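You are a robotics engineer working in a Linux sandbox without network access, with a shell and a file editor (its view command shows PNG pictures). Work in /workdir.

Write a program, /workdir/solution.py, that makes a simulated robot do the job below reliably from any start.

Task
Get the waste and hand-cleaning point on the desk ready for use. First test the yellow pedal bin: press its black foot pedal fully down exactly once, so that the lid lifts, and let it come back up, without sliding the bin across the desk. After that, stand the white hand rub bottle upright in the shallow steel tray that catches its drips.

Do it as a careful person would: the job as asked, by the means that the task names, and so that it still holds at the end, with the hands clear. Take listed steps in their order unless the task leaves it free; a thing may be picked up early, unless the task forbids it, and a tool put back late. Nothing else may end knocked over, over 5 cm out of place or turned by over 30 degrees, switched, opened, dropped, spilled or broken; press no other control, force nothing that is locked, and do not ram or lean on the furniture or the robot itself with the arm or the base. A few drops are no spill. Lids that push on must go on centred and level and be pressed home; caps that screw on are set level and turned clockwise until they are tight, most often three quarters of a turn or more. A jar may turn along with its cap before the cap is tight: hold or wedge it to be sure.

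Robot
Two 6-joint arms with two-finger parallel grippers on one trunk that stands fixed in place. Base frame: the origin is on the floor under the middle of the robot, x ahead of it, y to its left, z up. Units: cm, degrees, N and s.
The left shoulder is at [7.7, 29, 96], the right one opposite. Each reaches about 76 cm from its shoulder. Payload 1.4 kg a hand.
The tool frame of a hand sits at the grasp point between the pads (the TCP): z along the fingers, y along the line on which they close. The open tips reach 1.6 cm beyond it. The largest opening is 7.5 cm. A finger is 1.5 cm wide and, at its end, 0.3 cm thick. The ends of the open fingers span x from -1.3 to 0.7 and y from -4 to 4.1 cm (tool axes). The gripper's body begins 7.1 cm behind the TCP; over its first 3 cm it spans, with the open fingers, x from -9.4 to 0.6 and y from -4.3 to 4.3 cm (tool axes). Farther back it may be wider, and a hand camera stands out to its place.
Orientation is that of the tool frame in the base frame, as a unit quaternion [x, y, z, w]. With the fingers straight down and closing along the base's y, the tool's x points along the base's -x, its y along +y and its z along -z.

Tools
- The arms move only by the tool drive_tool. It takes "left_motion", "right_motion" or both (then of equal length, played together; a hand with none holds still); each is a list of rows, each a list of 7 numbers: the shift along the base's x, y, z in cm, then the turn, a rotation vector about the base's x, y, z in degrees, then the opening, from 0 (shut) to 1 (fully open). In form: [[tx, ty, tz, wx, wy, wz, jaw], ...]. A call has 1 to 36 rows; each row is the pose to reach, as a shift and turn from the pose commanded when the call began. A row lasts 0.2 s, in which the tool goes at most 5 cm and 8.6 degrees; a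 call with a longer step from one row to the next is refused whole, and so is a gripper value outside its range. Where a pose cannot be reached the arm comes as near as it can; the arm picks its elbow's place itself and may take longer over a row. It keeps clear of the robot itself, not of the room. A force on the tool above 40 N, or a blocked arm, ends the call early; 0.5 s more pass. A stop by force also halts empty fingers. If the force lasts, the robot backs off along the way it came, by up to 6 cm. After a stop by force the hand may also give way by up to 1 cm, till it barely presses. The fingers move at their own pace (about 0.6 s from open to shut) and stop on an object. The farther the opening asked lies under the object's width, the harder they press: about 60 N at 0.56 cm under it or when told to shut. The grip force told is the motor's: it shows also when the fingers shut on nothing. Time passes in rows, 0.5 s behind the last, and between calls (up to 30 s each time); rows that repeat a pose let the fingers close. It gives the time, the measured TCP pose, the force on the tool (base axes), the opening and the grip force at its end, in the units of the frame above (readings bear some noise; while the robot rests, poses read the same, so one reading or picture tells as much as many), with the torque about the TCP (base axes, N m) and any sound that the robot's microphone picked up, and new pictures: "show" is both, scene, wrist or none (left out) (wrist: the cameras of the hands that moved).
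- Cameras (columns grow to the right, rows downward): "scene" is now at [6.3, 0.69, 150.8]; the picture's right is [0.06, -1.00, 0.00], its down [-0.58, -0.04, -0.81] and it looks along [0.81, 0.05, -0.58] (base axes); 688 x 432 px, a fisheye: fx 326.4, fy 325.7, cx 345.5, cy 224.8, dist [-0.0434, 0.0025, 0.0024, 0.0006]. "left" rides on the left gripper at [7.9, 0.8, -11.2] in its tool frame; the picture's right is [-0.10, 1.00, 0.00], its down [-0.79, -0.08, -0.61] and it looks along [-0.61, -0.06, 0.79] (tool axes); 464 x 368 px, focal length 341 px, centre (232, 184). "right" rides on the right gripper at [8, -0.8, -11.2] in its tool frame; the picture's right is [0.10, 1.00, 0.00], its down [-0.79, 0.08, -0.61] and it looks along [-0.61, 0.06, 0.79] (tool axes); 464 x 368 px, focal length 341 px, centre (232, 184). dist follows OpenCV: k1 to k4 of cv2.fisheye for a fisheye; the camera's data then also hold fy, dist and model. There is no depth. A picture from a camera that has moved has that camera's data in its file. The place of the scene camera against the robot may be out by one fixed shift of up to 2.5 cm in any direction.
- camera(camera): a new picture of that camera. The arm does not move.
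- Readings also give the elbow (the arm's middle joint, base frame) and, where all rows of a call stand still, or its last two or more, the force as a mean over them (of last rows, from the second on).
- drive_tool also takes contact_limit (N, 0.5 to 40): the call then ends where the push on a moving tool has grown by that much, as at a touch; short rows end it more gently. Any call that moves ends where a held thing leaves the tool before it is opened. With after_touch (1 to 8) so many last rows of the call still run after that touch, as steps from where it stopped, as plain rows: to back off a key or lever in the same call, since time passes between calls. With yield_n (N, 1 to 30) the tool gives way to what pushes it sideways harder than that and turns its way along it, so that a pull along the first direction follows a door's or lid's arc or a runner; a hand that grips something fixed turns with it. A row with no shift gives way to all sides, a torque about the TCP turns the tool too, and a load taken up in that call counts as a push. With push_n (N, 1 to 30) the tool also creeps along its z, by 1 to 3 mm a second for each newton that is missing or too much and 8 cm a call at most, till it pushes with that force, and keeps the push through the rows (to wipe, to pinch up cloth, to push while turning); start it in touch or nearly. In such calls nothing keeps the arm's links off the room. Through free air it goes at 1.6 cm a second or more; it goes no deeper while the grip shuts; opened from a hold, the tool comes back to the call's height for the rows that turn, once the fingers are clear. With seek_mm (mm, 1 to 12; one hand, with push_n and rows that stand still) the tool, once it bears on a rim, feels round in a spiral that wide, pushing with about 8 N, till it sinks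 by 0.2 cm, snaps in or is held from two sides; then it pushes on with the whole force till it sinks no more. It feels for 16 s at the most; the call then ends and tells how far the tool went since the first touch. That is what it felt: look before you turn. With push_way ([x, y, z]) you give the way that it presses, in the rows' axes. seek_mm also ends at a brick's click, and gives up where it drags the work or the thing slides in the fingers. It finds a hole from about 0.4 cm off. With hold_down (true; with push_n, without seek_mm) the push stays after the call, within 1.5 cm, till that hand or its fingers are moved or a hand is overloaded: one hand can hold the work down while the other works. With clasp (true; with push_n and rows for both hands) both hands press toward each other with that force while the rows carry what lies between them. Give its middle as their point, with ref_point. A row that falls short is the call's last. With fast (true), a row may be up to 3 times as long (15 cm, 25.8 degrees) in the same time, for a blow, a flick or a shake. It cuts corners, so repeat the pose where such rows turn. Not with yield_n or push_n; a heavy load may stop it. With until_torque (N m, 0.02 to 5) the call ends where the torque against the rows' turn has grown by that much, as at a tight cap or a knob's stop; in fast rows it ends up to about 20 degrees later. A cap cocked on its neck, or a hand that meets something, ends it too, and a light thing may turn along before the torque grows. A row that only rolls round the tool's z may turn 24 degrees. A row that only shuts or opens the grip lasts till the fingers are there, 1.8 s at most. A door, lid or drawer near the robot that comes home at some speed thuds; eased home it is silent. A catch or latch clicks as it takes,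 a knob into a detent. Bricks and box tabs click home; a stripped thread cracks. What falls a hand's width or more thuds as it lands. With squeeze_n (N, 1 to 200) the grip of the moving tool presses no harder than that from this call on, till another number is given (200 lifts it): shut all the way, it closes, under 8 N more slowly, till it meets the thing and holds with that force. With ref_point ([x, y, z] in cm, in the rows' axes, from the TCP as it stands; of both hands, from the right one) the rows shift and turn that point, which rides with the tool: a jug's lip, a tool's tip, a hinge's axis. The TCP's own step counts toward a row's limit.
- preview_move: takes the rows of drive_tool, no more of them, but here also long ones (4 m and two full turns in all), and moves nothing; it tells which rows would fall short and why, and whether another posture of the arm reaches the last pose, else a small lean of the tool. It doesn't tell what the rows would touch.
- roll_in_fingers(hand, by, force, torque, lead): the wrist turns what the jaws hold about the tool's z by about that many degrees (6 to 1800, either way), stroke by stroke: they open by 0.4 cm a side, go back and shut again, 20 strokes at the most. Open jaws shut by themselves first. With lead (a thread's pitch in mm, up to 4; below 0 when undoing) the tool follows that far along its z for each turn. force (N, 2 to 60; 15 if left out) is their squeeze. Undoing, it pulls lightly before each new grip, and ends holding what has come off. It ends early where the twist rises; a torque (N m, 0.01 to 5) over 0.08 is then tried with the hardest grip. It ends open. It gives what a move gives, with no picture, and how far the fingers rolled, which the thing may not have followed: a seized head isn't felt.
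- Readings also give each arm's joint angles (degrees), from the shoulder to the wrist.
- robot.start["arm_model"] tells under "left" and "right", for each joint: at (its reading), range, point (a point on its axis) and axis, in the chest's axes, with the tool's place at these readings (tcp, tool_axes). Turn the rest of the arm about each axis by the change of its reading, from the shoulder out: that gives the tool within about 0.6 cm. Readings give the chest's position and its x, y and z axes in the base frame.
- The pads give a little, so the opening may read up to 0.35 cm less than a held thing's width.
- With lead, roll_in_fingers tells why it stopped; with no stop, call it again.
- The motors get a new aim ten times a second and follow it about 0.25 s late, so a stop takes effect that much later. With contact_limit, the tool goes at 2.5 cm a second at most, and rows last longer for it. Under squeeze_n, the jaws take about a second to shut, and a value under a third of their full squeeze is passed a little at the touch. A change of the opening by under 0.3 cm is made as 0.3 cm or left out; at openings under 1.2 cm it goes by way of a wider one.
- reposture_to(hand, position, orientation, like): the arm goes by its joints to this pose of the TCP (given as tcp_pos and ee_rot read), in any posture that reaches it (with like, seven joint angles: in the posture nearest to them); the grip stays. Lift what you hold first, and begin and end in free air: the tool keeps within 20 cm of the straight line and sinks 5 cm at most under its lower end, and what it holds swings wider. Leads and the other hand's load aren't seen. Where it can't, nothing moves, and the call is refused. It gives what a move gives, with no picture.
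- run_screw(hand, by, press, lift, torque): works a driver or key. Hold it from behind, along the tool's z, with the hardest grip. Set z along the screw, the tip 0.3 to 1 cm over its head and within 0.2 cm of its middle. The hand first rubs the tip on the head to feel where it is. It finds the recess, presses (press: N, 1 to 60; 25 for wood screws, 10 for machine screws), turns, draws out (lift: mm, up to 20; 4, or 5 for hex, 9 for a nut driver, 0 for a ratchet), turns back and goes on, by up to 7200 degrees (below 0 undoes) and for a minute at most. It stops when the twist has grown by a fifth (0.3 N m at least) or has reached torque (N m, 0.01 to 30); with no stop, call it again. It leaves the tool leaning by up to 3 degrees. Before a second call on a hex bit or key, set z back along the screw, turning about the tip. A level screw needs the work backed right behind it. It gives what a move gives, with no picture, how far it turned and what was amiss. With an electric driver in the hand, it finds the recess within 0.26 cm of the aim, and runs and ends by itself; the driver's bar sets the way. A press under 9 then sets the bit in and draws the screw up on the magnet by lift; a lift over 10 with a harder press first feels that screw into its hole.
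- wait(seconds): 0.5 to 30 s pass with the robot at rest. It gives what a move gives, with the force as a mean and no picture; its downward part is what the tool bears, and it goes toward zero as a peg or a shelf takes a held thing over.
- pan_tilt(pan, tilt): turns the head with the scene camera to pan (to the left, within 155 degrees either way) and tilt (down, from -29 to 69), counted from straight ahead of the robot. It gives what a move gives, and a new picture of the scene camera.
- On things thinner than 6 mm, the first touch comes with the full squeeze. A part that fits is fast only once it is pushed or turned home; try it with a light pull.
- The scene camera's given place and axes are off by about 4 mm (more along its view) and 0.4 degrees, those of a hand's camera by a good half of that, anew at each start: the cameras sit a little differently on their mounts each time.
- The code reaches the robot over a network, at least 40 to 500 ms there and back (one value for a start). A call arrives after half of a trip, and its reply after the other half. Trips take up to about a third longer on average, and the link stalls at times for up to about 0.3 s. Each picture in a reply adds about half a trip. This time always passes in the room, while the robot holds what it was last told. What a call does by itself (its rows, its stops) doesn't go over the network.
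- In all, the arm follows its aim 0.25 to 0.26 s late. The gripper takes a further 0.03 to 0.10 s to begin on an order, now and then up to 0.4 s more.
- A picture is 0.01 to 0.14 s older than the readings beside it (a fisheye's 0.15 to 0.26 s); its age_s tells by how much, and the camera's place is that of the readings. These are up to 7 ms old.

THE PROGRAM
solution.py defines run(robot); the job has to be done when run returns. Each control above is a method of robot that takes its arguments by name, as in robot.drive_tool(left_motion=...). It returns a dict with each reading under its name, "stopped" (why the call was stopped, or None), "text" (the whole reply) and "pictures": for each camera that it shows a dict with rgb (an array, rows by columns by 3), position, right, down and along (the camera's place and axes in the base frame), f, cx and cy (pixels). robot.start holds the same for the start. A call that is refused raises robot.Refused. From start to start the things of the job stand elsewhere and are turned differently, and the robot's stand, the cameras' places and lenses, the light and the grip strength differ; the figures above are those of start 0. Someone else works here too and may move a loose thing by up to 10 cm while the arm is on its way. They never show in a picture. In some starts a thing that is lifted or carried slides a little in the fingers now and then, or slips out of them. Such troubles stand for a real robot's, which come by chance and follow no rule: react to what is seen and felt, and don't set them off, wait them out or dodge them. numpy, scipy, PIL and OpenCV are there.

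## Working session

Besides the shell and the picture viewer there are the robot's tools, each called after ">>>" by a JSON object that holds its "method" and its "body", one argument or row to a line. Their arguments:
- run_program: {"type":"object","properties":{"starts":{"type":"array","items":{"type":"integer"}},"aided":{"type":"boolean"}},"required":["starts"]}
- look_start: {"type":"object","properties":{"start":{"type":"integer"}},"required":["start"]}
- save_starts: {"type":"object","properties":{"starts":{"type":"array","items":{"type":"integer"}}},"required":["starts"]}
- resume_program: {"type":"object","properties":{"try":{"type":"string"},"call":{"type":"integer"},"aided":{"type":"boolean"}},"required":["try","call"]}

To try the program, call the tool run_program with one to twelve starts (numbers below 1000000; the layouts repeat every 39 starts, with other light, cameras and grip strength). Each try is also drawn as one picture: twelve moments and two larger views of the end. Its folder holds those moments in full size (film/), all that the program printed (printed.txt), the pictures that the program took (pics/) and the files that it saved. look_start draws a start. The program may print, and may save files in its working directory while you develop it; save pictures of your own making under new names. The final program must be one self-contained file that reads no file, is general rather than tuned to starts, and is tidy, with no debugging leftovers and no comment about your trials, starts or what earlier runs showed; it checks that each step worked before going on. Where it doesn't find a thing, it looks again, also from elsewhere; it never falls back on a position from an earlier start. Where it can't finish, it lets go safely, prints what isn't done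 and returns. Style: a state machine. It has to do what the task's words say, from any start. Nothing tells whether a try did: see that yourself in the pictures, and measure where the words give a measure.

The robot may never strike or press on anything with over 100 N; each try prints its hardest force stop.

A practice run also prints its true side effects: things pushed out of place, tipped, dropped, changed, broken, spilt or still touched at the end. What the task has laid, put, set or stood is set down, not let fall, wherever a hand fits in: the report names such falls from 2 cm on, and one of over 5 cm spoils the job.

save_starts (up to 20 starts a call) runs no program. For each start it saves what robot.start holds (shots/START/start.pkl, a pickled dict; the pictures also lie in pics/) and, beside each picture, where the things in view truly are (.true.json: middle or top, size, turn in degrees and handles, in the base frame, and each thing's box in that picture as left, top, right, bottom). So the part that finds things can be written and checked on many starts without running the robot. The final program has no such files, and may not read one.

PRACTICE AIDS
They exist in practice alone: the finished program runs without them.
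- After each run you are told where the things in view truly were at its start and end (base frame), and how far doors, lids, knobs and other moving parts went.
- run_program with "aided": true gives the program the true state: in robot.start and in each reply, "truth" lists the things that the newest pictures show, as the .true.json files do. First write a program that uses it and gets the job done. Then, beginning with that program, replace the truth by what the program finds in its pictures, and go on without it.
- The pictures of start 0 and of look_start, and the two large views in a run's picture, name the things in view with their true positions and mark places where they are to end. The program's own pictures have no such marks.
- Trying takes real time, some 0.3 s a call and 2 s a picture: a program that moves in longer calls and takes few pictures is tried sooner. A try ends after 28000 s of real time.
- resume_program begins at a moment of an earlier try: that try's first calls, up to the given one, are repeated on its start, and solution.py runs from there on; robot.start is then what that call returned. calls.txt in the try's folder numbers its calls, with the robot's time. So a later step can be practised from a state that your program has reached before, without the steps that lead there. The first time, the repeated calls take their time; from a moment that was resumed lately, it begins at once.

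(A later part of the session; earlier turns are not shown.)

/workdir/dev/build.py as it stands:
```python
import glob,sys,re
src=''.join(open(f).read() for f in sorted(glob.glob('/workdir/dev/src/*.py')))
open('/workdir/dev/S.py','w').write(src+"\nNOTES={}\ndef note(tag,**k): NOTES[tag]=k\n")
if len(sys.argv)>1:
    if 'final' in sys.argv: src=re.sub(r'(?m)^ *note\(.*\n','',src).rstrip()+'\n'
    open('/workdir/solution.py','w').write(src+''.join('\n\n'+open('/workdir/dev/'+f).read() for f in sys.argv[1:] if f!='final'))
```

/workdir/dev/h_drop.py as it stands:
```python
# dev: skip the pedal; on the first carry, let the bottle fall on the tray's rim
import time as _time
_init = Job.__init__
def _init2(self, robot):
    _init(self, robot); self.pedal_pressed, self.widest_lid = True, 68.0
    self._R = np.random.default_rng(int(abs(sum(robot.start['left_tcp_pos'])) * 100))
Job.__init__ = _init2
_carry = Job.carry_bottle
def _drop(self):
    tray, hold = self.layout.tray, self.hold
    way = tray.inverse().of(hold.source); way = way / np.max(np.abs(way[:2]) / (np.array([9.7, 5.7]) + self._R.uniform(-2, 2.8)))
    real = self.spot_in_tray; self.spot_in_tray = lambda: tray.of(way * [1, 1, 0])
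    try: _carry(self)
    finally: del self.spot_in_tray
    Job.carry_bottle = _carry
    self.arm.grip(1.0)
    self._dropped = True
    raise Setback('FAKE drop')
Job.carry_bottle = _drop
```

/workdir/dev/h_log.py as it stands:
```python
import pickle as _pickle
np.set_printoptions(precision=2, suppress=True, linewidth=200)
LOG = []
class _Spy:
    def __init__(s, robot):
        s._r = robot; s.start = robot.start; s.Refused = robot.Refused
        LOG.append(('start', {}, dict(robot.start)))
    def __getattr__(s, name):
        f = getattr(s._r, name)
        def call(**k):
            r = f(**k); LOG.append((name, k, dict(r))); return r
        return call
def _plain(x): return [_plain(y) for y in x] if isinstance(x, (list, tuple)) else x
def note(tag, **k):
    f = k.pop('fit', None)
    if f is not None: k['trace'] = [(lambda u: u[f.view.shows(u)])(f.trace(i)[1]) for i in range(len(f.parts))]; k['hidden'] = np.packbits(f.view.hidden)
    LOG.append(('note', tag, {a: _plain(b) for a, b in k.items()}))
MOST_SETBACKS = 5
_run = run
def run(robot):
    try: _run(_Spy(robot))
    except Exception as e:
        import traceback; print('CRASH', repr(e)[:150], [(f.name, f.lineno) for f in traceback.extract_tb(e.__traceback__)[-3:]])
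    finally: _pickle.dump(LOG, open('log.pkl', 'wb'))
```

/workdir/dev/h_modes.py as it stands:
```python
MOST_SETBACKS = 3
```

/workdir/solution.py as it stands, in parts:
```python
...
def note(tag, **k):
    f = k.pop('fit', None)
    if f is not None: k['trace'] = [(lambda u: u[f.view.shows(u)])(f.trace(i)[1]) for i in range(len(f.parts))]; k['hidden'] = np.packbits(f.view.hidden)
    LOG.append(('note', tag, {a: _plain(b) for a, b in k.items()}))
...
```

View /workdir/view/z.png

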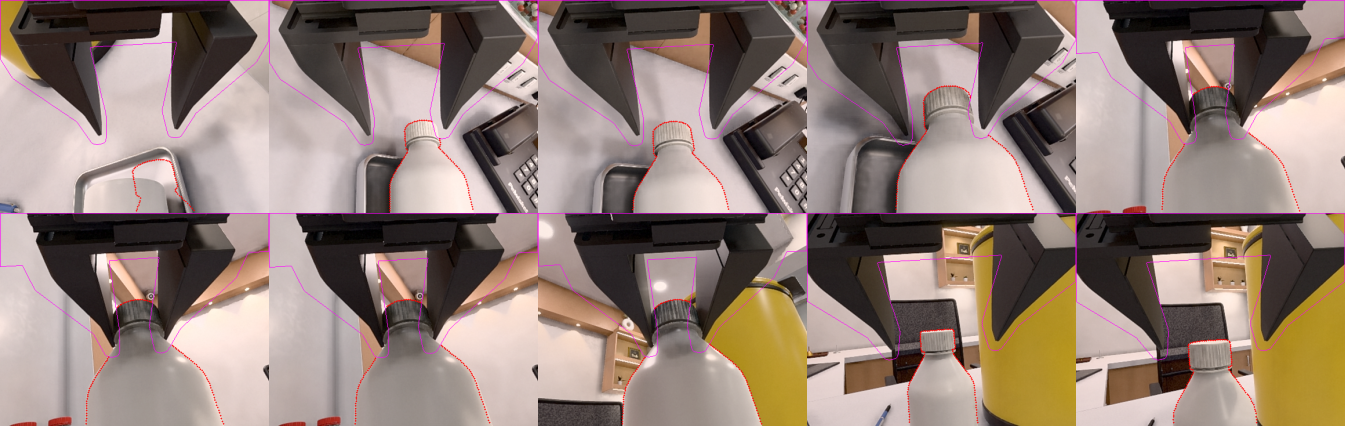

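```bash
cd /workdir; python3 dev/build.py h_log.py h_modes.py h_drop.py
```

```text
(no output)
```

>>> {"method": "run_program", "body": {
  "starts": [24,29,7,13,26,12],
  "aided": true
}}

```text
start 24: the program ran to its end; ended at 190 s after 114 calls; force stops 0; side effects: none; picture: runs/046_start24/film.png
truly, at the start (base frame, cm): soiled waste bin pedal middle [64.4, -26.4, 78.9], turned to -0.0 degrees (shut 0.0, open 6.0); hand rub bottle middle [61.5, -12.8, 84.5], turned 35.0 degrees; instrument tray top [67.5, 11.2, 75.3], turned 177.0 degrees
truly, at the end (base frame, cm): soiled waste bin pedal middle [64.4, -26.4, 78.9], turned to -0.0 degrees (shut 0.0, open 6.0); hand rub bottle middle [67.9, 11.5, 84.9], turned 134.0 degrees; instrument tray top [67.5, 11.2, 75.3], turned 177.0 degrees
truly, parts that move: soiled waste bin pedal turns from 0 (shut) to 6 (open) degrees: -0 at the start, -0 to -0 on the way, -0 at the end; soiled waste bin lid turns from 0 (shut) to 94 (open) degrees: -0 at the start, -0 to -0 on the way, -0 at the end
CARRY_BOTTLE: FAKE drop

start 29: the program ran to its end; ended at 173 s after 108 calls; force stops 0; side effects: none; picture: runs/046_start29/film.png
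truly, at the start (base frame, cm): soiled waste bin pedal middle [50.5, -19.2, 78.9], turned to -0.0 degrees (shut 0.0, open 6.0); hand rub bottle middle [50.2, 0.3, 84.5], turned 137.0 degrees; instrument tray top [58.3, 17.4, 75.3], turned -117.0 degrees; instrument tray middle [58.3, 17.4, 75.9], turned -117.0 degrees
truly, at the end (base frame, cm): soiled waste bin pedal middle [50.5, -19.2, 78.9], turned to -0.0 degrees (shut 0.0, open 6.0); hand rub bottle middle [61.2, 19.7, 84.9], turned 167.0 degrees; instrument tray top [58.3, 17.1, 75.3], turned -118.0 degrees
truly, parts that move: soiled waste bin pedal turns from 0 (shut) to 6 (open) degrees: -0 at the start, -0 to -0 on the way, -0 at the end; soiled waste bin lid turns from 0 (shut) to 94 (open) degrees: -0 at the start, -0 to -0 on the way, -0 at the end; cove light switch turns from -9 (shut) to 9 (open) degrees: 9 at the start, 9 to 9 on the way, 9 at the end; wall spot switch turns from -9 (shut) to 9 (open) degrees: 9 at the start, 9 to 9 on the way, 9 at the end; desk phone zero key slides from 0 (shut) to 2 (open) mm: -0 at the start, -0 to -0 on the way, -0 at the end; desk phone nine key slides from 0 (shut) to 2 (open) mm: -0 at the start, -0 to -0 on the way, -0 at the end
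CARRY_BOTTLE: FAKE drop
RAISE_FALLEN_BOTTLE: the left arm stopped: stopped in row 8 (left hand): the held thing left the tool; the commanded pose is now the measured one
STAND_BOTTLE_AT_HOME: the bottle does not get there with this grasp

start 7: the program ran to its end; ended at 195 s after 116 calls; force stops 0; side effects: none; picture: runs/046_start7/film.png
truly, at the start (base frame, cm): soiled waste bin pedal middle [63.1, -9.9, 78.9], turned to -0.0 degrees (shut 0.0, open 6.0); hand rub bottle middle [52.8, 7.6, 84.5], turned 85.0 degrees; instrument tray middle [61.8, 32.1, 75.9], turned -121.0 degrees
truly, at the end (base frame, cm): soiled waste bin pedal middle [63.1, -9.9, 78.9], turned to -0.0 degrees (shut 0.0, open 6.0); hand rub bottle middle [62.3, 32.3, 84.9], turned 174.0 degrees; instrument tray top [61.8, 32.1, 75.3], turned -121.0 degrees
truly, parts that move: soiled waste bin pedal turns from 0 (shut) to 6 (open) degrees: -0 at the start, -0 to -0 on the way, -0 at the end; soiled waste bin lid turns from 0 (shut) to 94 (open) degrees: -0 at the start, -0 to -0 on the way, -0 at the end; wall spot switch turns from -9 (shut) to 9 (open) degrees: 9 at the start, 9 to 9 on the way, 9 at the end
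CARRY_BOTTLE: FAKE drop

start 13: the program ran to its end; ended at 230 s after 118 calls; force stops 0; side effects: none; picture: runs/046_start13/film.png
truly, at the start (base frame, cm): soiled waste bin pedal middle [55.4, -24.6, 78.9], turned to -0.0 degrees (shut 0.0, open 6.0); hand rub bottle middle [64.4, -7.0, 84.5], turned 168.0 degrees; instrument tray top [65.8, 13.2, 75.3], turned 122.0 degrees; instrument tray middle [65.8, 13.2, 75.9], turned 122.0 degrees
truly, at the end (base frame, cm): soiled waste bin pedal middle [55.4, -24.6, 78.9], turned to -0.0 degrees (shut 0.0, open 6.0); hand rub bottle middle [66.2, 13.4, 84.9], turned -98.0 degrees; instrument tray top [65.8, 13.2, 75.3], turned 122.0 degrees
truly, parts that move: soiled waste bin pedal turns from 0 (shut) to 6 (open) degrees: -0 at the start, -0 to -0 on the way, -0 at the end; soiled waste bin lid turns from 0 (shut) to 94 (open) degrees: -0 at the start, -0 to -0 on the way, -0 at the end
CARRY_BOTTLE: FAKE drop

start 26: the program ran to its end; ended at 211 s after 112 calls; force stops 0; side effects: none; picture: runs/046_start26/film.png
truly, at the start (base frame, cm): soiled waste bin pedal middle [60.3, -9.2, 78.9], turned to -0.0 degrees (shut 0.0, open 6.0); hand rub bottle middle [50.5, 15.8, 84.5], turned -7.0 degrees; instrument tray top [71.4, 17.3, 75.3], turned 147.0 degrees; instrument tray middle [71.4, 17.3, 75.9], turned 147.0 degrees
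truly, at the end (base frame, cm): soiled waste bin pedal middle [60.3, -9.2, 78.9], turned to -0.0 degrees (shut 0.0, open 6.0); hand rub bottle middle [71.8, 17.3, 84.9], turned 118.0 degrees; instrument tray top [71.4, 17.3, 75.3], turned 147.0 degrees
truly, parts that move: soiled waste bin pedal turns from 0 (shut) to 6 (open) degrees: -0 at the start, -0 to -0 on the way, -0 at the end; soiled waste bin lid turns from 0 (shut) to 94 (open) degrees: -0 at the start, -0 to -0 on the way, -0 at the end
CARRY_BOTTLE: FAKE drop

start 12: the program ran to its end; ended at 272 s after 158 calls; force stops 0; side effects: none; picture: runs/046_start12/film.png
truly, at the start (base frame, cm): soiled waste bin pedal middle [60.4, -19.7, 78.9], turned to -0.0 degrees (shut 0.0, open 6.0); hand rub bottle middle [65.0, 6.2, 84.5], turned 108.0 degrees; instrument tray top [70.5, 22.9, 75.3], turned -96.0 degrees
truly, at the end (base frame, cm): soiled waste bin pedal middle [60.4, -19.7, 78.9], turned to -0.0 degrees (shut 0.0, open 6.0); hand rub bottle middle [71.0, 22.2, 84.9], turned 70.0 degrees; instrument tray top [70.5, 22.8, 75.3], turned -96.0 degrees
truly, parts that move: soiled waste bin pedal turns from 0 (shut) to 6 (open) degrees: -0 at the start, -0 to -0 on the way, -0 at the end; soiled waste bin lid turns from 0 (shut) to 94 (open) degrees: -0 at the start, -0 to -0 on the way, -0 at the end; desk phone zero key slides from 0 (shut) to 2 (open) mm: -0 at the start, -0 to -0 on the way, -0 at the end; desk phone nine key slides from 0 (shut) to 2 (open) mm: -0 at the start, -0 to -0 on the way, -0 at the end; cove light switch turns from -9 (shut) to 9 (open) degrees: 9 at the start, 9 to 9 on the way, 9 at the end; wall spot switch turns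 from -9 (shut) to 9 (open) degrees: 9 at the start, 9 to 9 on the way, 9 at the end; shelf light switch turns from -9 (shut) to 9 (open) degrees: 9 at the start, 9 to 9 on the way, 9 at the end
CARRY_BOTTLE: FAKE drop
RAISE_FALLEN_BOTTLE: the left arm does not reach far enough
RAISE_FALLEN_BOTTLE: the hand does not see the bottle
```

```bash
cd /workdir; python3 dev/build.py final; rm -rf dev/src_bak6; cp -r dev/src dev/src_bak6; cp solution.py dev/final_047.py; grep -c "note(" solution.py; awk 'length>120' solution.py | wc -l; python3 -c "import solution"; python3 -m pyflakes solution.py 2>&1 | head; grep -n -i "open(\|truth\|pickle" solution.py; wc -l solution.py
```

```text
0
0
python3.13: No module named pyflakes
1464 solution.py
```

>>> {"method": "run_program", "body": {
  "starts": [1191,1192,1193,1194,1195,1196,1197,1198,1199,1200,1201,1202]
}}

```text
start 1191: the program ran to its end; ended at 138 s after 74 calls; force stops 0; side effects: none; picture: runs/047_start1191/film.png
truly, at the start (base frame, cm): soiled waste bin pedal middle [62.4, -7.7, 78.9], turned to -0.0 degrees (shut 0.0, open 6.0); hand rub bottle middle [57.7, 10.2, 84.5], turned -75.0 degrees; instrument tray top [55.1, 24.3, 75.3], turned 180.0 degrees; instrument tray middle [55.1, 24.3, 75.9], turned 180.0 degrees
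truly, at the end (base frame, cm): soiled waste bin pedal middle [62.4, -7.7, 78.9], turned to -0.0 degrees (shut 0.0, open 6.0); hand rub bottle middle [55.3, 24.2, 84.9], turned -60.0 degrees
truly, parts that move: soiled waste bin pedal turns from 0 (shut) to 6 (open) degrees: -0 at the start, -0 to 6.5 on the way, -0 at the end; soiled waste bin lid turns from 0 (shut) to 94 (open) degrees: -0 at the start, -0 to 27.6 on the way, -0 at the end

start 1192: the program ran to its end; ended at 138 s after 78 calls; force stops 0; side effects: none; picture: runs/047_start1192/film.png
truly, at the start (base frame, cm): soiled waste bin pedal middle [65.4, -16.0, 78.9], turned to -0.0 degrees (shut 0.0, open 6.0); hand rub bottle middle [57.5, 3.6, 84.5], turned 44.0 degrees; instrument tray top [64.9, 29.0, 75.3], turned -11.0 degrees
truly, at the end (base frame, cm): soiled waste bin pedal middle [65.4, -16.0, 78.9], turned to -0.0 degrees (shut 0.0, open 6.0); hand rub bottle middle [65.7, 29.0, 84.9], turned 71.0 degrees; instrument tray top [64.9, 29.0, 75.3], turned -11.0 degrees
truly, parts that move: soiled waste bin pedal turns from 0 (shut) to 6 (open) degrees: -0 at the start, -0 to 6.5 on the way, -0 at the end; soiled waste bin lid turns from 0 (shut) to 94 (open) degrees: -0 at the start, -0 to 23.8 on the way, -0 at the end; wall spot switch turns from -9 (shut) to 9 (open) degrees: 9 at the start, 9 to 9 on the way, 9 at the end

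start 1193: the program ran to its end; ended at 144 s after 77 calls; force stops 0; side effects: none; picture: runs/047_start1193/film.png
truly, at the start (base frame, cm): soiled waste bin pedal middle [63.0, -17.9, 78.9], turned to -0.0 degrees (shut 0.0, open 6.0); hand rub bottle middle [52.2, -0.2, 84.5], turned -153.0 degrees; instrument tray top [50.8, 19.1, 75.3], turned -95.0 degrees; instrument tray middle [50.8, 19.1, 75.9], turned -95.0 degrees
truly, at the end (base frame, cm): soiled waste bin pedal middle [63.0, -17.9, 78.9], turned to -0.0 degrees (shut 0.0, open 6.0); hand rub bottle middle [50.4, 18.3, 84.9], turned -133.0 degrees
truly, parts that move: soiled waste bin pedal turns from 0 (shut) to 6 (open) degrees: -0 at the start, -0 to 6.5 on the way, -0 at the end; soiled waste bin lid turns from 0 (shut) to 94 (open) degrees: -0 at the start, -0 to 28.4 on the way, -0 at the end; desk phone zero key slides from 0 (shut) to 2 (open) mm: -0 at the start, -0 to -0 on the way, -0 at the end; desk phone nine key slides from 0 (shut) to 2 (open) mm: -0 at the start, -0 to -0 on the way, -0 at the end

start 1194: the program ran to its end; ended at 158 s after 80 calls; force stops 0; side effects: none; picture: runs/047_start1194/film.png
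truly, at the start (base frame, cm): soiled waste bin pedal middle [64.4, -26.4, 78.9], turned to -0.0 degrees (shut 0.0, open 6.0); hand rub bottle middle [61.5, -12.8, 84.5], turned 35.0 degrees; instrument tray top [67.5, 11.2, 75.3], turned 177.0 degrees
truly, at the end (base frame, cm): soiled waste bin pedal middle [64.4, -26.4, 78.9], turned to -0.0 degrees (shut 0.0, open 6.0); hand rub bottle middle [67.4, 11.0, 84.9], turned 56.0 degrees
truly, parts that move: soiled waste bin pedal turns from 0 (shut) to 6 (open) degrees: -0 at the start, -0 to 6.5 on the way, -0 at the end; soiled waste bin lid turns from 0 (shut) to 94 (open) degrees: -0 at the start, -0 to 15.9 on the way, -0 at the end

start 1195: the program ran to its end; ended at 122 s after 75 calls; force stops 0; side effects: none; picture: runs/047_start1195/film.png
truly, at the start (base frame, cm): soiled waste bin pedal middle [63.5, 40.0, 78.9], turned to -0.0 degrees (shut 0.0, open 6.0); hand rub bottle middle [48.9, 42.3, 84.5], turned 0.0 degrees; instrument tray top [32.3, 56.9, 75.3], turned 127.0 degrees; instrument tray middle [32.3, 56.9, 75.9], turned 127.0 degrees
truly, at the end (base frame, cm): soiled waste bin pedal middle [63.5, 40.0, 78.9], turned to -0.0 degrees (shut 0.0, open 6.0); hand rub bottle middle [32.1, 56.7, 84.9], turned 30.0 degrees; instrument tray middle [32.3, 56.9, 75.9], turned 127.0 degrees
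truly, parts that move: soiled waste bin pedal turns from 0 (shut) to 6 (open) degrees: -0 at the start, -0 to 6.5 on the way, -0 at the end; soiled waste bin lid turns from 0 (shut) to 94 (open) degrees: -0 at the start, -0 to 40.9 on the way, -0 at the end; desk phone zero key slides from 0 (shut) to 2 (open) mm: -0 at the start, -0 to -0 on the way, -0 at the end; desk phone nine key slides from 0 (shut) to 2 (open) mm: -0 at the start, -0 to -0 on the way, -0 at the end

start 1196: the program ran to its end; ended at 147 s after 79 calls; force stops 0; side effects: none; picture: runs/047_start1196/film.png
truly, at the start (base frame, cm): soiled waste bin pedal middle [60.3, -9.2, 78.9], turned to -0.0 degrees (shut 0.0, open 6.0); hand rub bottle middle [50.5, 15.8, 84.5], turned -7.0 degrees; instrument tray top [71.4, 17.3, 75.3], turned 147.0 degrees
truly, at the end (base frame, cm): soiled waste bin pedal middle [60.3, -9.2, 78.9], turned to -0.0 degrees (shut 0.0, open 6.0); hand rub bottle middle [71.7, 17.1, 84.9], turned -2.0 degrees; instrument tray top [71.4, 17.3, 75.3], turned 147.0 degrees
truly, parts that move: soiled waste bin pedal turns from 0 (shut) to 6 (open) degrees: -0 at the start, -0 to 6.5 on the way, -0 at the end; soiled waste bin lid turns from 0 (shut) to 94 (open) degrees: -0 at the start, -0 to 35.9 on the way, -0 at the end

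start 1197: the program ran to its end; ended at 126 s after 75 calls; force stops 0; side effects: none; picture: runs/047_start1197/film.png
truly, at the start (base frame, cm): soiled waste bin pedal middle [62.2, -13.4, 78.9], turned to -0.0 degrees (shut 0.0, open 6.0); hand rub bottle middle [67.2, 7.0, 84.5], turned 162.0 degrees; instrument tray top [57.5, 24.3, 75.3], turned 142.0 degrees; instrument tray middle [57.5, 24.3, 75.9], turned 142.0 degrees
truly, at the end (base frame, cm): soiled waste bin pedal middle [62.2, -13.4, 78.9], turned to -0.0 degrees (shut 0.0, open 6.0); hand rub bottle middle [57.5, 24.1, 84.9], turned -175.0 degrees
truly, parts that move: soiled waste bin pedal turns from 0 (shut) to 6 (open) degrees: -0 at the start, -0 to 6.5 on the way, -0 at the end; soiled waste bin lid turns from 0 (shut) to 94 (open) degrees: -0 at the start, -0 to 23.6 on the way, -0 at the end; desk phone nine key slides from 0 (shut) to 2 (open) mm: -0 at the start, -0 to -0 on the way, -0 at the end

start 1198: the program ran to its end; ended at 145 s after 79 calls; force stops 0; side effects: none; picture: runs/047_start1198/film.png
truly, at the start (base frame, cm): soiled waste bin pedal middle [59.6, -18.8, 78.9], turned to -0.0 degrees (shut 0.0, open 6.0); hand rub bottle middle [56.0, -11.0, 84.5], turned 150.0 degrees; instrument tray top [69.6, 21.0, 75.3], turned -94.0 degrees
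truly, at the end (base frame, cm): soiled waste bin pedal middle [59.6, -18.8, 78.9], turned to -0.0 degrees (shut 0.0, open 6.0); hand rub bottle middle [69.4, 20.2, 84.9], turned -178.0 degrees
truly, parts that move: soiled waste bin pedal turns from 0 (shut) to 6 (open) degrees: -0 at the start, -0 to 6.5 on the way, -0 at the end; soiled waste bin lid turns from 0 (shut) to 94 (open) degrees: -0 at the start, -0 to 39 on the way, -0 at the end; desk phone nine key slides from 0 (shut) to 2 (open) mm: -0 at the start, -0 to -0 on the way, -0 at the end

start 1199: the program ran to its end; ended at 124 s after 77 calls; force stops 0; side effects: none; picture: runs/047_start1199/film.png
truly, at the start (base frame, cm): soiled waste bin pedal middle [50.5, -19.2, 78.9], turned to -0.0 degrees (shut 0.0, open 6.0); hand rub bottle middle [50.2, 0.3, 84.5], turned 137.0 degrees; instrument tray top [58.3, 17.5, 75.3], turned -117.0 degrees; instrument tray middle [58.3, 17.5, 75.9], turned -117.0 degrees
truly, at the end (base frame, cm): soiled waste bin pedal middle [50.5, -19.2, 78.9], turned to -0.0 degrees (shut 0.0, open 6.0); hand rub bottle middle [58.3, 17.0, 84.9], turned 161.0 degrees
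truly, parts that move: soiled waste bin pedal turns from 0 (shut) to 6 (open) degrees: -0 at the start, -0 to 6.5 on the way, -0 at the end; soiled waste bin lid turns from 0 (shut) to 94 (open) degrees: -0 at the start, -0 to 41.8 on the way, -0 at the end; desk phone zero key slides from 0 (shut) to 2 (open) mm: -0 at the start, -0 to -0 on the way, -0 at the end; desk phone nine key slides from 0 (shut) to 2 (open) mm: -0 at the start, -0 to -0 on the way, -0 at the end

start 1200: the program ran to its end; ended at 288 s after 168 calls; force stops 0; side effects: none; picture: runs/047_start1200/film.png
truly, at the start (base frame, cm): soiled waste bin pedal middle [54.7, -15.5, 78.9], turned to -0.0 degrees (shut 0.0, open 6.0); hand rub bottle middle [53.7, 4.8, 84.5], turned 108.0 degrees; instrument tray top [67.9, 11.5, 75.3], turned 81.0 degrees
truly, at the end (base frame, cm): soiled waste bin pedal middle [54.7, -15.5, 78.9], turned to -0.0 degrees (shut 0.0, open 6.0); hand rub bottle middle [68.0, 11.2, 84.9], turned 121.0 degrees; instrument tray top [67.9, 11.5, 75.3], turned 81.0 degrees
truly, parts that move: soiled waste bin pedal turns from 0 (shut) to 6 (open) degrees: -0 at the start, -0 to 6.5 on the way, -0 at the end; soiled waste bin lid turns from 0 (shut) to 94 (open) degrees: -0 at the start, -0 to 42.5 on the way, -0 at the end; desk phone nine key slides from 0 (shut) to 2 (open) mm: -0 at the start, -0 to -0 on the way, -0 at the end
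LIFT_BOTTLE: the left arm stopped: stopped in row 5 (left hand): the held thing left the tool; the commanded pose is now the measured one
LIFT_BOTTLE: the left arm stopped: stopped in row 5 (left hand): the held thing left the tool; the commanded pose is now the measured one
LIFT_BOTTLE: the left arm stopped: stopped in row 5 (left hand): the held thing left the tool; the commanded pose is now the measured one
LIFT_BOTTLE: the left arm stopped: stopped in row 5 (left hand): the held thing left the tool; the commanded pose is now the measured one

start 1201: the program ran to its end; ended at 136 s after 77 calls; force stops 0; side effects: none; picture: runs/047_start1201/film.png
truly, at the start (base frame, cm): soiled waste bin pedal middle [64.3, -17.5, 78.9], turned to -0.0 degrees (shut 0.0, open 6.0); hand rub bottle middle [75.7, 0.7, 84.5], turned 154.0 degrees; instrument tray top [64.5, 26.0, 75.3], turned -45.0 degrees; instrument tray middle [64.5, 26.0, 75.9], turned -45.0 degrees
truly, at the end (base frame, cm): soiled waste bin pedal middle [64.3, -17.5, 78.9], turned to -0.0 degrees (shut 0.0, open 6.0); hand rub bottle middle [64.6, 25.6, 84.9], turned 163.0 degrees; instrument tray top [64.5, 26.0, 75.3], turned -45.0 degrees
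truly, parts that move: soiled waste bin pedal turns from 0 (shut) to 6 (open) degrees: -0 at the start, -0 to 6.5 on the way, -0 at the end; soiled waste bin lid turns from 0 (shut) to 94 (open) degrees: -0 at the start, -0 to 40.2 on the way, -0 at the end

start 1202: the program ran to its end; ended at 131 s after 79 calls; force stops 0; side effects: none; picture: runs/047_start1202/film.png
truly, at the start (base frame, cm): soiled waste bin pedal middle [65.5, -6.7, 78.9], turned to -0.0 degrees (shut 0.0, open 6.0); hand rub bottle middle [64.0, 17.2, 84.5], turned 76.0 degrees
truly, at the end (base frame, cm): soiled waste bin pedal middle [65.5, -6.7, 78.9], turned to -0.0 degrees (shut 0.0, open 6.0); hand rub bottle middle [65.4, 38.6, 84.9], turned 83.0 degrees; instrument tray top [65.1, 38.8, 75.3], turned -147.0 degrees
truly, parts that move: soiled waste bin pedal turns from 0 (shut) to 6 (open) degrees: -0 at the start, -0 to 6.5 on the way, -0 at the end; soiled waste bin lid turns from 0 (shut) to 94 (open) degrees: -0 at the start, -0 to 33.1 on the way, -0 at the end; desk phone zero key slides from 0 (shut) to 2 (open) mm: -0 at the start, -0 to -0 on the way, -0 at the end; desk phone nine key slides from 0 (shut) to 2 (open) mm: -0 at the start, -0 to -0 on the way, -0 at the end; cove light switch turns from -9 (shut) to 9 (open) degrees: 9 at the start, 9 to 9 on the way, 9 at the end; wall spot switch turns from -9 (shut) to 9 (open) degrees: 9 at the start, 9 to 9 on the way, 9 at the end
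```

```bash
cd /workdir; sed -n '44,168p' runs/047_start1200/calls.txt | awk '{printf "%s:%s:%s ", $1,$2,substr($4,1,1)}'; echo; ls runs/047_start1200/pics | grep left.png | tr '\n' ' '; echo; grep -h "held thing" runs/0[1-4]*/printed.txt | sed 's/the commanded.*//' | sed 's/the [a-z]* arm stopped: //; s/(.*//' | sort | uniq -c; cat dev/mont.py | head -20
```

```text
44:89.8:d 45:89.9:c 46:90.3:c 47:92.6:d 48:92.8:c 49:94.8:d 50:95.0:c 51:96.3:d 52:96.5:c 53:99.1:d 54:99.3:c 55:102.2:d 56:104.1:d 57:105.9:d 58:111.2:d 59:111.4:c 60:112.9:c 61:113.2:c 62:113.4:c 63:114.2:c 64:123.9:d 65:124.1:c 66:127.0:d 67:127.2:c 68:129.5:d 69:129.7:c 70:131.6:d 71:132.7:d 72:132.9:c 73:134.2:d 74:134.4:c 75:137.1:d 76:137.3:c 77:140.4:d 78:142.3:d 79:144.2:d 80:148.5:d 81:148.7:c 82:150.1:c 83:150.4:c 84:150.7:c 85:151.3:c 86:161.0:d 87:161.1:c 88:164.0:d 89:164.2:c 90:166.5:d 91:167.8:d 92:167.9:c 93:169.9:d 94:170.1:c 95:171.4:d 96:171.6:c 97:174.3:d 98:174.5:c 99:177.4:d 100:179.4:d 101:181.3:d 102:186.2:d 103:186.4:c 104:187.8:c 105:188.1:c 106:188.4:c 107:190.2:p 108:192.1:p 109:201.5:d 110:201.7:c 111:204.4:d 112:204.6:c 113:206.8:d 114:207.0:c 115:209.0:d 116:209.1:c 117:210.5:d 118:210.7:c 119:213.2:d 120:213.3:c 121:216.3:d 122:218.1:d 123:220.0:d 124:224.3:d 125:224.5:c 126:225.8:c 127:226.1:c 128:226.4:c 129:228.2:p 130:230.0:p 131:239.2:d 132:239.4:c 133:242.1:d 134:242.2:c 135:244.6:d 136:245.7:d 137:246.8:d 138:247.8:d 139:248.0:c 140:250.0:d 141:251.1:d 142:251.3:c 143:252.6:d 144:252.8:c 145:255.5:d 146:255.7:c 147:258.6:d 148:260.3:d 149:261.4:d 150:261.6:c 151:263.6:d 152:264.9:d 153:265.1:c 154:265.6:c 155:267.1:d 156:268.7:d 157:270.2:d 158:273.1:d 159:273.2:c 160:275.2:d 161:277.5:d 162:279.5:d 163:285.0:d 164:285.2:c 165:286.5:c 166:286.8:c 167:287.1:c 168:287.7:c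 
000_left.png 056_left.png 058_left.png 060_left.png 065_left.png 081_left.png 083_left.png 087_left.png 091_left.png 106_left.png 109_left.png 112_left.png 116_left.png 131_left.png 133_left.png 135_left.png 139_left.png 154_left.png 159_left.png 162_left.png 167_left.png 171_left.png 174_left.png 
      2 CARRY_BOTTLE: stopped in row 3 
      8 CARRY_BOTTLE: stopped in row 4 
      1 CARRY_BOTTLE: stopped in row 5 
      1 CARRY_BOTTLE: stopped in row 6 
      1 CARRY_BOTTLE: stopped in row 7 
      1 LIFT_BOTTLE: stopped in row 1 
      1 LIFT_BOTTLE: stopped in row 10 
      1 LIFT_BOTTLE: stopped in row 12 
      2 LIFT_BOTTLE: stopped in row 2 
      8 LIFT_BOTTLE: stopped in row 4 
     28 LIFT_BOTTLE: stopped in row 5 
      1 LIFT_BOTTLE: stopped in row 6 
      1 LIFT_BOTTLE: stopped in row 8 
      1 RAISE_FALLEN_BOTTLE: stopped in row 8 
      1 STAND_BOTTLE_AT_HOME: stopped in row 5 
      1 WITHDRAW: stopped in row 1 
import sys, cv2, numpy as np
def mont(ims, cols, out, labels=None, scale=1.0):
    ims=[cv2.resize(i,None,fx=scale,fy=scale,interpolation=cv2.INTER_AREA if scale<1 else cv2.INTER_CUBIC) if scale!=1 else i.copy() for i in ims]
    h=max(i.shape[0] for i in ims); w=max(i.shape[1] for i in ims)
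    rows=(len(ims)+cols-1)//cols
    M=np.zeros((rows*h,cols*w,3),np.uint8)
    for k,i in enumerate(ims):
        if labels: cv2.putText(i,str(labels[k]),(4,16),cv2.FONT_HERSHEY_SIMPLEX,0.5,(0,0,255),2)
        M[k//cols*h:k//cols*h+i.shape[0],k%cols*w:k%cols*w+i.shape[1]]=i
    cv2.imwrite(out,M)
if __name__=='__main__':
    out=sys.argv[1]; cols=int(sys.argv[2]); sc=float(sys.argv[3]); fs=sys.argv[4:]
    mont([cv2.imread(f) for f in fs],cols,out,[f.replace('pics/','').replace('runs/','').replace('.png','') for f in fs],sc)
```

```bash
cd /workdir/runs/047_start1200/pics; python3 ../../../dev/mont.py /workdir/view/z.png 4 0.62 060_left.png 065_left.png 091_left.png 116_left.png 139_left.png 167_left.png 171_left.png 174_left.png; cd /workdir; for f in $(grep -l "held thing" runs/0[1-4]*/printed.txt); do echo -n "$(echo $f | cut -d/ -f2 | sed 's/_start/:/') "; grep "held thing" $f | sed -E 's/^(.).*row ([0-9]+).*/\1\2/' | tr '\n' ','; echo -n "  "; done
```

```text
013:47 C3,L10,  014:80 L1,  014:84 L4,  014:86 C5,  015:94 L5,C4,  015:95 L4,  016:102 L5,  016:92 L5,  016:99 L5,L5,L5,  017:114 L5,L5,  017:92 C4,C4,  018:1123 L2,L5,C4,L5,  018:1126 C3,  018:1128 L4,  019:1138 L5,  019:1139 L5,  020:1133 L12,W1,L2,L6,  025:1144 L5,L5,L4,  025:1151 L4,  032:1155 L5,C7,  032:1159 L4,  032:1165 L5,  033:10 L5,L5,  033:22 L5,  035:16 C4,  037:11 S5,C4,  037:29 L5,  039:33 L5,  040:1173 L5,C4,L4,  040:1177 L4,  040:1178 L8,L5,  041:1182 C6,  041:1185 C4,  045:1182 L5,  046:29 R8,  047:1200 L5,L5,L5,L5,  
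```

View /workdir/view/z.png

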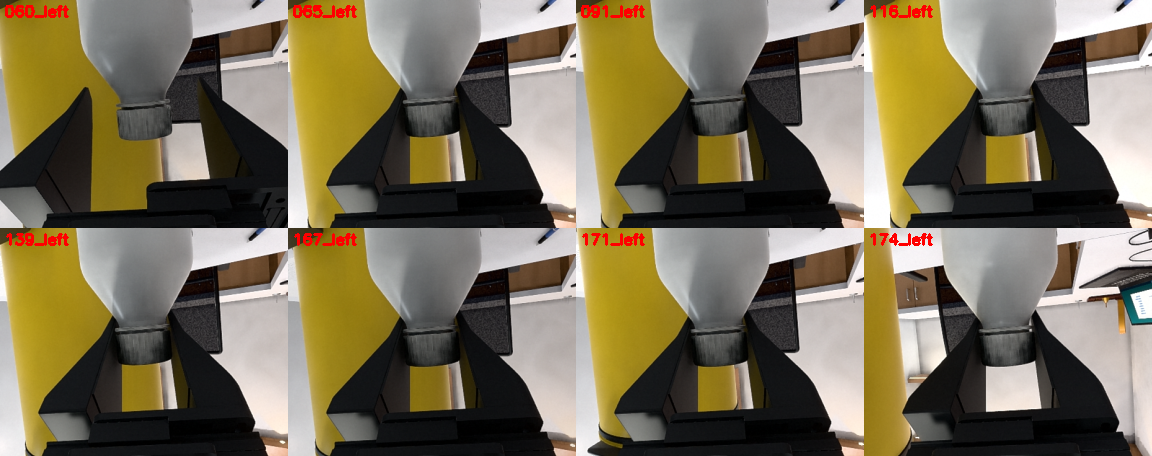

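>>> {"method": "run_program", "body": {
  "starts": [1203,1204,1205,1206,1207,1208,1209,1210,1211,1212,1213,1214]
}}

```text
start 1203: the program crashed; ended at 9 s after 4 calls; force stops 0; side effects: none; picture: runs/048_start1203/film.png
truly, at the start (base frame, cm): soiled waste bin pedal middle [33.9, -64.0, 78.9], turned to -0.0 degrees (shut 0.0, open 6.0); hand rub bottle middle [33.9, -54.0, 84.5], turned 59.0 degrees; instrument tray top [59.7, -34.7, 75.3], turned 78.0 degrees; soiled waste bin lid middle [43.9, -75.0, 111.3], turned to -0.0 degrees (shut 0.0, open 94.0); soiled waste bin middle [44.0, -75.1, 92.2], turned -138.0 degrees; instrument tray middle [59.7, -34.7, 75.9], turned 78.0 degrees
truly, at the end (base frame, cm): soiled waste bin pedal middle [33.9, -64.0, 78.9], turned to -0.0 degrees (shut 0.0, open 6.0); hand rub bottle middle [33.9, -54.0, 84.5], turned 59.0 degrees; instrument tray top [59.7, -34.7, 75.3], turned 78.0 degrees; soiled waste bin lid middle [43.9, -75.0, 111.3], turned to -0.0 degrees (shut 0.0, open 94.0); soiled waste bin middle [44.0, -75.1, 92.2], turned -138.0 degrees; instrument tray middle [59.7, -34.7, 75.9], turned 78.0 degrees
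truly, parts that move: soiled waste bin pedal turns from 0 (shut) to 6 (open) degrees: -0 at the start, -0 to -0 on the way, -0 at the end; soiled waste bin lid turns from 0 (shut) to 94 (open) degrees: -0 at the start, -0 to -0 on the way, -0 at the end
Traceback (most recent call last):
  File "solution.py", line 1464, in run
    Job(robot).run()
    ~~~~~~~~~~~~~~^^
  File "solution.py", line 1174, in run
    state = getattr(self, state.name.lower())()
  File "solution.py", line 1283, in clear_view
    arm.move([arm.parked(arm.aim[0]), arm.parked(self.ahead + self.parking[arm.side])])
    ~~~~~~~~^^^^^^^^^^^^^^^^^^^^^^^^^^^^^^^^^^^^^^^^^^^^^^^^^^^^^^^^^^^^^^^^^^^^^^^^^^^
  File "solution.py", line 785, in move
    aims = between([self.aim, self.aim, *postures], 1.0)
  File "solution.py", line 751, in between
    path.append(np.linspace(here, there, int(np.abs(there - here).max() / step) + 2)[1:])
                                         ~~~^^^^^^^^^^^^^^^^^^^^^^^^^^^^^^^^^^^
ValueError: cannot convert float NaN to integer

start 1204: the program ran to its end; ended at 118 s after 78 calls; force stops 0; side effects: none; picture: runs/048_start1204/film.png
truly, at the start (base frame, cm): soiled waste bin pedal middle [56.1, -23.3, 78.9], turned to -0.0 degrees (shut 0.0, open 6.0); hand rub bottle middle [61.7, -1.2, 84.5], turned 128.0 degrees; instrument tray top [67.3, 15.6, 75.3], turned 154.0 degrees; instrument tray middle [67.3, 15.6, 75.9], turned 154.0 degrees
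truly, at the end (base frame, cm): soiled waste bin pedal middle [56.1, -23.3, 78.9], turned to -0.0 degrees (shut 0.0, open 6.0); hand rub bottle middle [67.5, 15.3, 84.9], turned 142.0 degrees; instrument tray top [67.3, 15.6, 75.3], turned 154.0 degrees
truly, parts that move: soiled waste bin pedal turns from 0 (shut) to 6 (open) degrees: -0 at the start, -0 to 6.5 on the way, -0 at the end; soiled waste bin lid turns from 0 (shut) to 94 (open) degrees: -0 at the start, -0 to 23.9 on the way, -0 at the end; desk phone nine key slides from 0 (shut) to 2 (open) mm: -0 at the start, -0 to -0 on the way, -0 at the end

start 1205: the program ran to its end; ended at 130 s after 81 calls; force stops 0; side effects: none; picture: runs/048_start1205/film.png
truly, at the start (base frame, cm): soiled waste bin pedal middle [57.2, -16.1, 78.9], turned to -0.0 degrees (shut 0.0, open 6.0); hand rub bottle middle [66.4, 2.6, 84.5], turned 57.0 degrees; instrument tray top [56.1, 21.0, 75.3], turned -88.0 degrees; instrument tray middle [56.1, 21.0, 75.9], turned -88.0 degrees
truly, at the end (base frame, cm): soiled waste bin pedal middle [57.2, -16.1, 78.9], turned to -0.0 degrees (shut 0.0, open 6.0); hand rub bottle middle [56.0, 20.8, 84.9], turned 83.0 degrees
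truly, parts that move: soiled waste bin pedal turns from 0 (shut) to 6 (open) degrees: -0 at the start, -0 to 6.5 on the way, -0 at the end; soiled waste bin lid turns from 0 (shut) to 94 (open) degrees: -0 at the start, -0 to 18.6 on the way, -0 at the end

start 1206: the program ran to its end; ended at 126 s after 81 calls; force stops 0; side effects: none; picture: runs/048_start1206/film.png
truly, at the start (base frame, cm): soiled waste bin pedal middle [58.0, -9.0, 78.9], turned to -0.0 degrees (shut 0.0, open 6.0); hand rub bottle middle [52.7, 15.2, 84.5], turned 174.0 degrees; instrument tray top [69.2, 14.2, 75.3], turned 1.0 degrees
truly, at the end (base frame, cm): soiled waste bin pedal middle [58.0, -9.0, 78.9], turned to -0.0 degrees (shut 0.0, open 6.0); hand rub bottle middle [69.6, 14.0, 84.9], turned 169.0 degrees; instrument tray top [69.2, 14.2, 75.3], turned 1.0 degrees
truly, parts that move: soiled waste bin pedal turns from 0 (shut) to 6 (open) degrees: -0 at the start, -0 to 6.5 on the way, -0 at the end; soiled waste bin lid turns from 0 (shut) to 94 (open) degrees: -0 at the start, -0 to 32.5 on the way, -0 at the end; desk phone zero key slides from 0 (shut) to 2 (open) mm: -0 at the start, -0 to -0 on the way, -0 at the end; desk phone nine key slides from 0 (shut) to 2 (open) mm: -0 at the start, -0 to -0 on the way, -0 at the end

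start 1207: the program ran to its end; ended at 211 s after 128 calls; force stops 0; side effects: none; picture: runs/048_start1207/film.png
truly, at the start (base frame, cm): soiled waste bin pedal middle [70.2, -24.9, 78.9], turned to -0.0 degrees (shut 0.0, open 6.0); hand rub bottle middle [53.8, -3.0, 84.5], turned 79.0 degrees; instrument tray top [69.2, -0.4, 75.3], turned 88.0 degrees; instrument tray middle [69.2, -0.4, 75.9], turned 88.0 degrees
truly, at the end (base frame, cm): soiled waste bin pedal middle [70.2, -24.9, 78.9], turned to -0.0 degrees (shut 0.0, open 6.0); hand rub bottle middle [69.6, -0.2, 84.9], turned 67.0 degrees; instrument tray top [69.2, -0.4, 75.3], turned 88.0 degrees
truly, parts that move: soiled waste bin pedal turns from 0 (shut) to 6 (open) degrees: -0 at the start, -0 to 6.5 on the way, -0 at the end; soiled waste bin lid turns from 0 (shut) to 94 (open) degrees: -0 at the start, -0 to 16.6 on the way, -0 at the end
LIFT_BOTTLE: the right arm stopped: stopped in row 5 (right hand): the held thing left the tool; the commanded pose is now the measured one
LIFT_BOTTLE: the right arm stopped: stopped in row 5 (right hand): the held thing left the tool; the commanded pose is now the measured one

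start 1208: the program ran to its end; ended at 126 s after 81 calls; force stops 0; side effects: none; picture: runs/048_start1208/film.png
truly, at the start (base frame, cm): soiled waste bin pedal middle [50.7, -24.2, 78.9], turned to -0.0 degrees (shut 0.0, open 6.0); hand rub bottle middle [59.5, -5.7, 84.5], turned -38.0 degrees; instrument tray top [53.4, 20.0, 75.3], turned -108.0 degrees; instrument tray middle [53.4, 20.0, 75.9], turned -108.0 degrees
truly, at the end (base frame, cm): soiled waste bin pedal middle [50.7, -24.2, 78.9], turned to -0.0 degrees (shut 0.0, open 6.0); hand rub bottle middle [53.4, 20.1, 84.9], turned -14.0 degrees
truly, parts that move: soiled waste bin pedal turns from 0 (shut) to 6 (open) degrees: -0 at the start, -0 to 6.5 on the way, -0 at the end; soiled waste bin lid turns from 0 (shut) to 94 (open) degrees: -0 at the start, -0 to 30.6 on the way, -0 at the end

start 1209: the program ran to its end; ended at 144 s after 82 calls; force stops 0; side effects: none; picture: runs/048_start1209/film.png
truly, at the start (base frame, cm): soiled waste bin pedal middle [73.6, -9.7, 78.9], turned to -0.0 degrees (shut 0.0, open 6.0); hand rub bottle middle [66.0, 3.1, 84.5], turned 83.0 degrees; instrument tray top [69.9, 28.9, 75.3], turned 12.0 degrees
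truly, at the end (base frame, cm): soiled waste bin pedal middle [73.6, -9.7, 78.9], turned to -0.0 degrees (shut 0.0, open 6.0); hand rub bottle middle [70.5, 28.8, 84.9], turned 105.0 degrees; instrument tray top [69.9, 28.9, 75.3], turned 12.0 degrees
truly, parts that move: soiled waste bin pedal turns from 0 (shut) to 6 (open) degrees: -0 at the start, -0 to 6.5 on the way, -0 at the end; soiled waste bin lid turns from 0 (shut) to 94 (open) degrees: -0 at the start, -0 to 42.2 on the way, -0 at the end

start 1210: the program ran to its end; ended at 120 s after 79 calls; force stops 0; side effects: none; picture: runs/048_start1210/film.png
truly, at the start (base frame, cm): soiled waste bin pedal middle [63.7, -17.7, 78.9], turned to -0.0 degrees (shut 0.0, open 6.0); hand rub bottle middle [59.2, 4.9, 84.5], turned 99.0 degrees; instrument tray top [53.6, 19.1, 75.3], turned 174.0 degrees; instrument tray middle [53.6, 19.1, 75.9], turned 174.0 degrees
truly, at the end (base frame, cm): soiled waste bin pedal middle [63.7, -17.7, 78.9], turned to -0.0 degrees (shut 0.0, open 6.0); hand rub bottle middle [53.5, 18.9, 84.9], turned 111.0 degrees
truly, parts that move: soiled waste bin pedal turns from 0 (shut) to 6 (open) degrees: -0 at the start, -0 to 6.5 on the way, -0 at the end; soiled waste bin lid turns from 0 (shut) to 94 (open) degrees: -0 at the start, -0 to 29.8 on the way, -0 at the end; desk phone nine key slides from 0 (shut) to 2 (open) mm: -0 at the start, -0 to -0 on the way, -0 at the end

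start 1211: the program ran to its end; ended at 146 s after 84 calls; force stops 0; side effects: none; picture: runs/048_start1211/film.png
truly, at the start (base frame, cm): soiled waste bin pedal middle [70.4, -14.6, 78.9], turned to -0.0 degrees (shut 0.0, open 6.0); hand rub bottle middle [60.9, -3.3, 84.5], turned 56.0 degrees; instrument tray top [61.8, 14.2, 75.3], turned 143.0 degrees; instrument tray middle [61.8, 14.2, 75.9], turned 143.0 degrees
truly, at the end (base frame, cm): soiled waste bin pedal middle [70.4, -14.6, 78.9], turned to -0.0 degrees (shut 0.0, open 6.0); hand rub bottle middle [61.8, 14.4, 84.9], turned 81.0 degrees
truly, parts that move: soiled waste bin pedal turns from 0 (shut) to 6 (open) degrees: -0 at the start, -0 to 6.5 on the way, -0 at the end; soiled waste bin lid turns from 0 (shut) to 94 (open) degrees: -0 at the start, -0 to 17.5 on the way, -0 at the end

start 1212: the program ran to its end; ended at 139 s after 78 calls; force stops 0; side effects: none; picture: runs/048_start1212/film.png
truly, at the start (base frame, cm): soiled waste bin pedal middle [53.9, -22.7, 78.9], turned to -0.0 degrees (shut 0.0, open 6.0); hand rub bottle middle [61.6, 1.7, 84.5], turned -110.0 degrees; instrument tray top [63.9, 15.4, 75.3], turned 0.0 degrees; instrument tray middle [63.9, 15.4, 75.9], turned 0.0 degrees
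truly, at the end (base frame, cm): soiled waste bin pedal middle [53.9, -22.7, 78.9], turned to -0.0 degrees (shut 0.0, open 6.0); hand rub bottle middle [64.1, 15.2, 84.9], turned -96.0 degrees
truly, parts that move: soiled waste bin pedal turns from 0 (shut) to 6 (open) degrees: -0 at the start, -0 to 6.5 on the way, -0 at the end; soiled waste bin lid turns from 0 (shut) to 94 (open) degrees: -0 at the start, -0 to 17.7 on the way, -0 at the end; desk phone zero key slides from 0 (shut) to 2 (open) mm: -0 at the start, -0 to -0 on the way, -0 at the end; desk phone nine key slides from 0 (shut) to 2 (open) mm: -0 at the start, -0 to -0 on the way, -0 at the end

start 1213: the program ran to its end; ended at 162 s after 101 calls; force stops 0; side effects: none; picture: runs/048_start1213/film.png
truly, at the start (base frame, cm): soiled waste bin pedal middle [64.2, -8.0, 78.9], turned to -0.0 degrees (shut 0.0, open 6.0); hand rub bottle middle [59.4, 9.3, 84.5], turned 77.0 degrees; instrument tray top [69.1, 25.5, 75.3], turned -161.0 degrees; instrument tray middle [69.1, 25.5, 75.9], turned -161.0 degrees
truly, at the end (base frame, cm): soiled waste bin pedal middle [64.2, -8.0, 78.9], turned to -0.0 degrees (shut 0.0, open 6.0); hand rub bottle middle [69.4, 25.3, 84.9], turned 86.0 degrees; instrument tray top [69.1, 25.5, 75.3], turned -161.0 degrees
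truly, parts that move: soiled waste bin pedal turns from 0 (shut) to 6 (open) degrees: -0 at the start, -0 to 6.5 on the way, -0 at the end; soiled waste bin lid turns from 0 (shut) to 94 (open) degrees: -0 at the start, -0 to 28 on the way, -0 at the end; desk phone nine key slides from 0 (shut) to 2 (open) mm: -0 at the start, -0 to -0 on the way, -0 at the end
LIFT_BOTTLE: the left arm stopped: stopped in row 5 (left hand): the held thing left the tool; the commanded pose is now the measured one

start 1214: the program ran to its end; ended at 150 s after 80 calls; force stops 0; side effects: none; picture: runs/048_start1214/film.png
truly, at the start (base frame, cm): soiled waste bin pedal middle [37.3, -68.5, 78.9], turned to -0.0 degrees (shut 0.0, open 6.0); hand rub bottle middle [38.7, -54.7, 84.5], turned -48.0 degrees; instrument tray top [61.2, -42.4, 75.3], turned -137.0 degrees; soiled waste bin middle [47.5, -79.6, 92.2], turned -137.0 degrees; treatment plan sheet middle [15.1, -91.7, 75.0], its own corners [[-3.0, -90.8, 75.0], [8.3, -108.5, 75.1], [33.3, -92.5, 75.1], [22.0, -74.8, 75.0]], 100% lying open; soiled waste bin lid middle [47.4, -79.5, 111.3], turned to -0.0 degrees (shut 0.0, open 94.0)
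truly, at the end (base frame, cm): soiled waste bin pedal middle [37.3, -68.5, 78.9], turned to -0.0 degrees (shut 0.0, open 6.0); hand rub bottle middle [61.6, -42.9, 84.9], turned -26.0 degrees; instrument tray top [61.2, -42.4, 75.3], turned -137.0 degrees
truly, parts that move: soiled waste bin pedal turns from 0 (shut) to 6 (open) degrees: -0 at the start, -0 to 6.5 on the way, -0 at the end; soiled waste bin lid turns from 0 (shut) to 94 (open) degrees: -0 at the start, -0 to 26.3 on the way, -0 at the end; desk phone zero key slides from 0 (shut) to 2 (open) mm: -0 at the start, -0 to -0 on the way, -0 at the end; desk phone nine key slides from 0 (shut) to 2 (open) mm: -0 at the start, -0 to -0 on the way, -0 at the end
```

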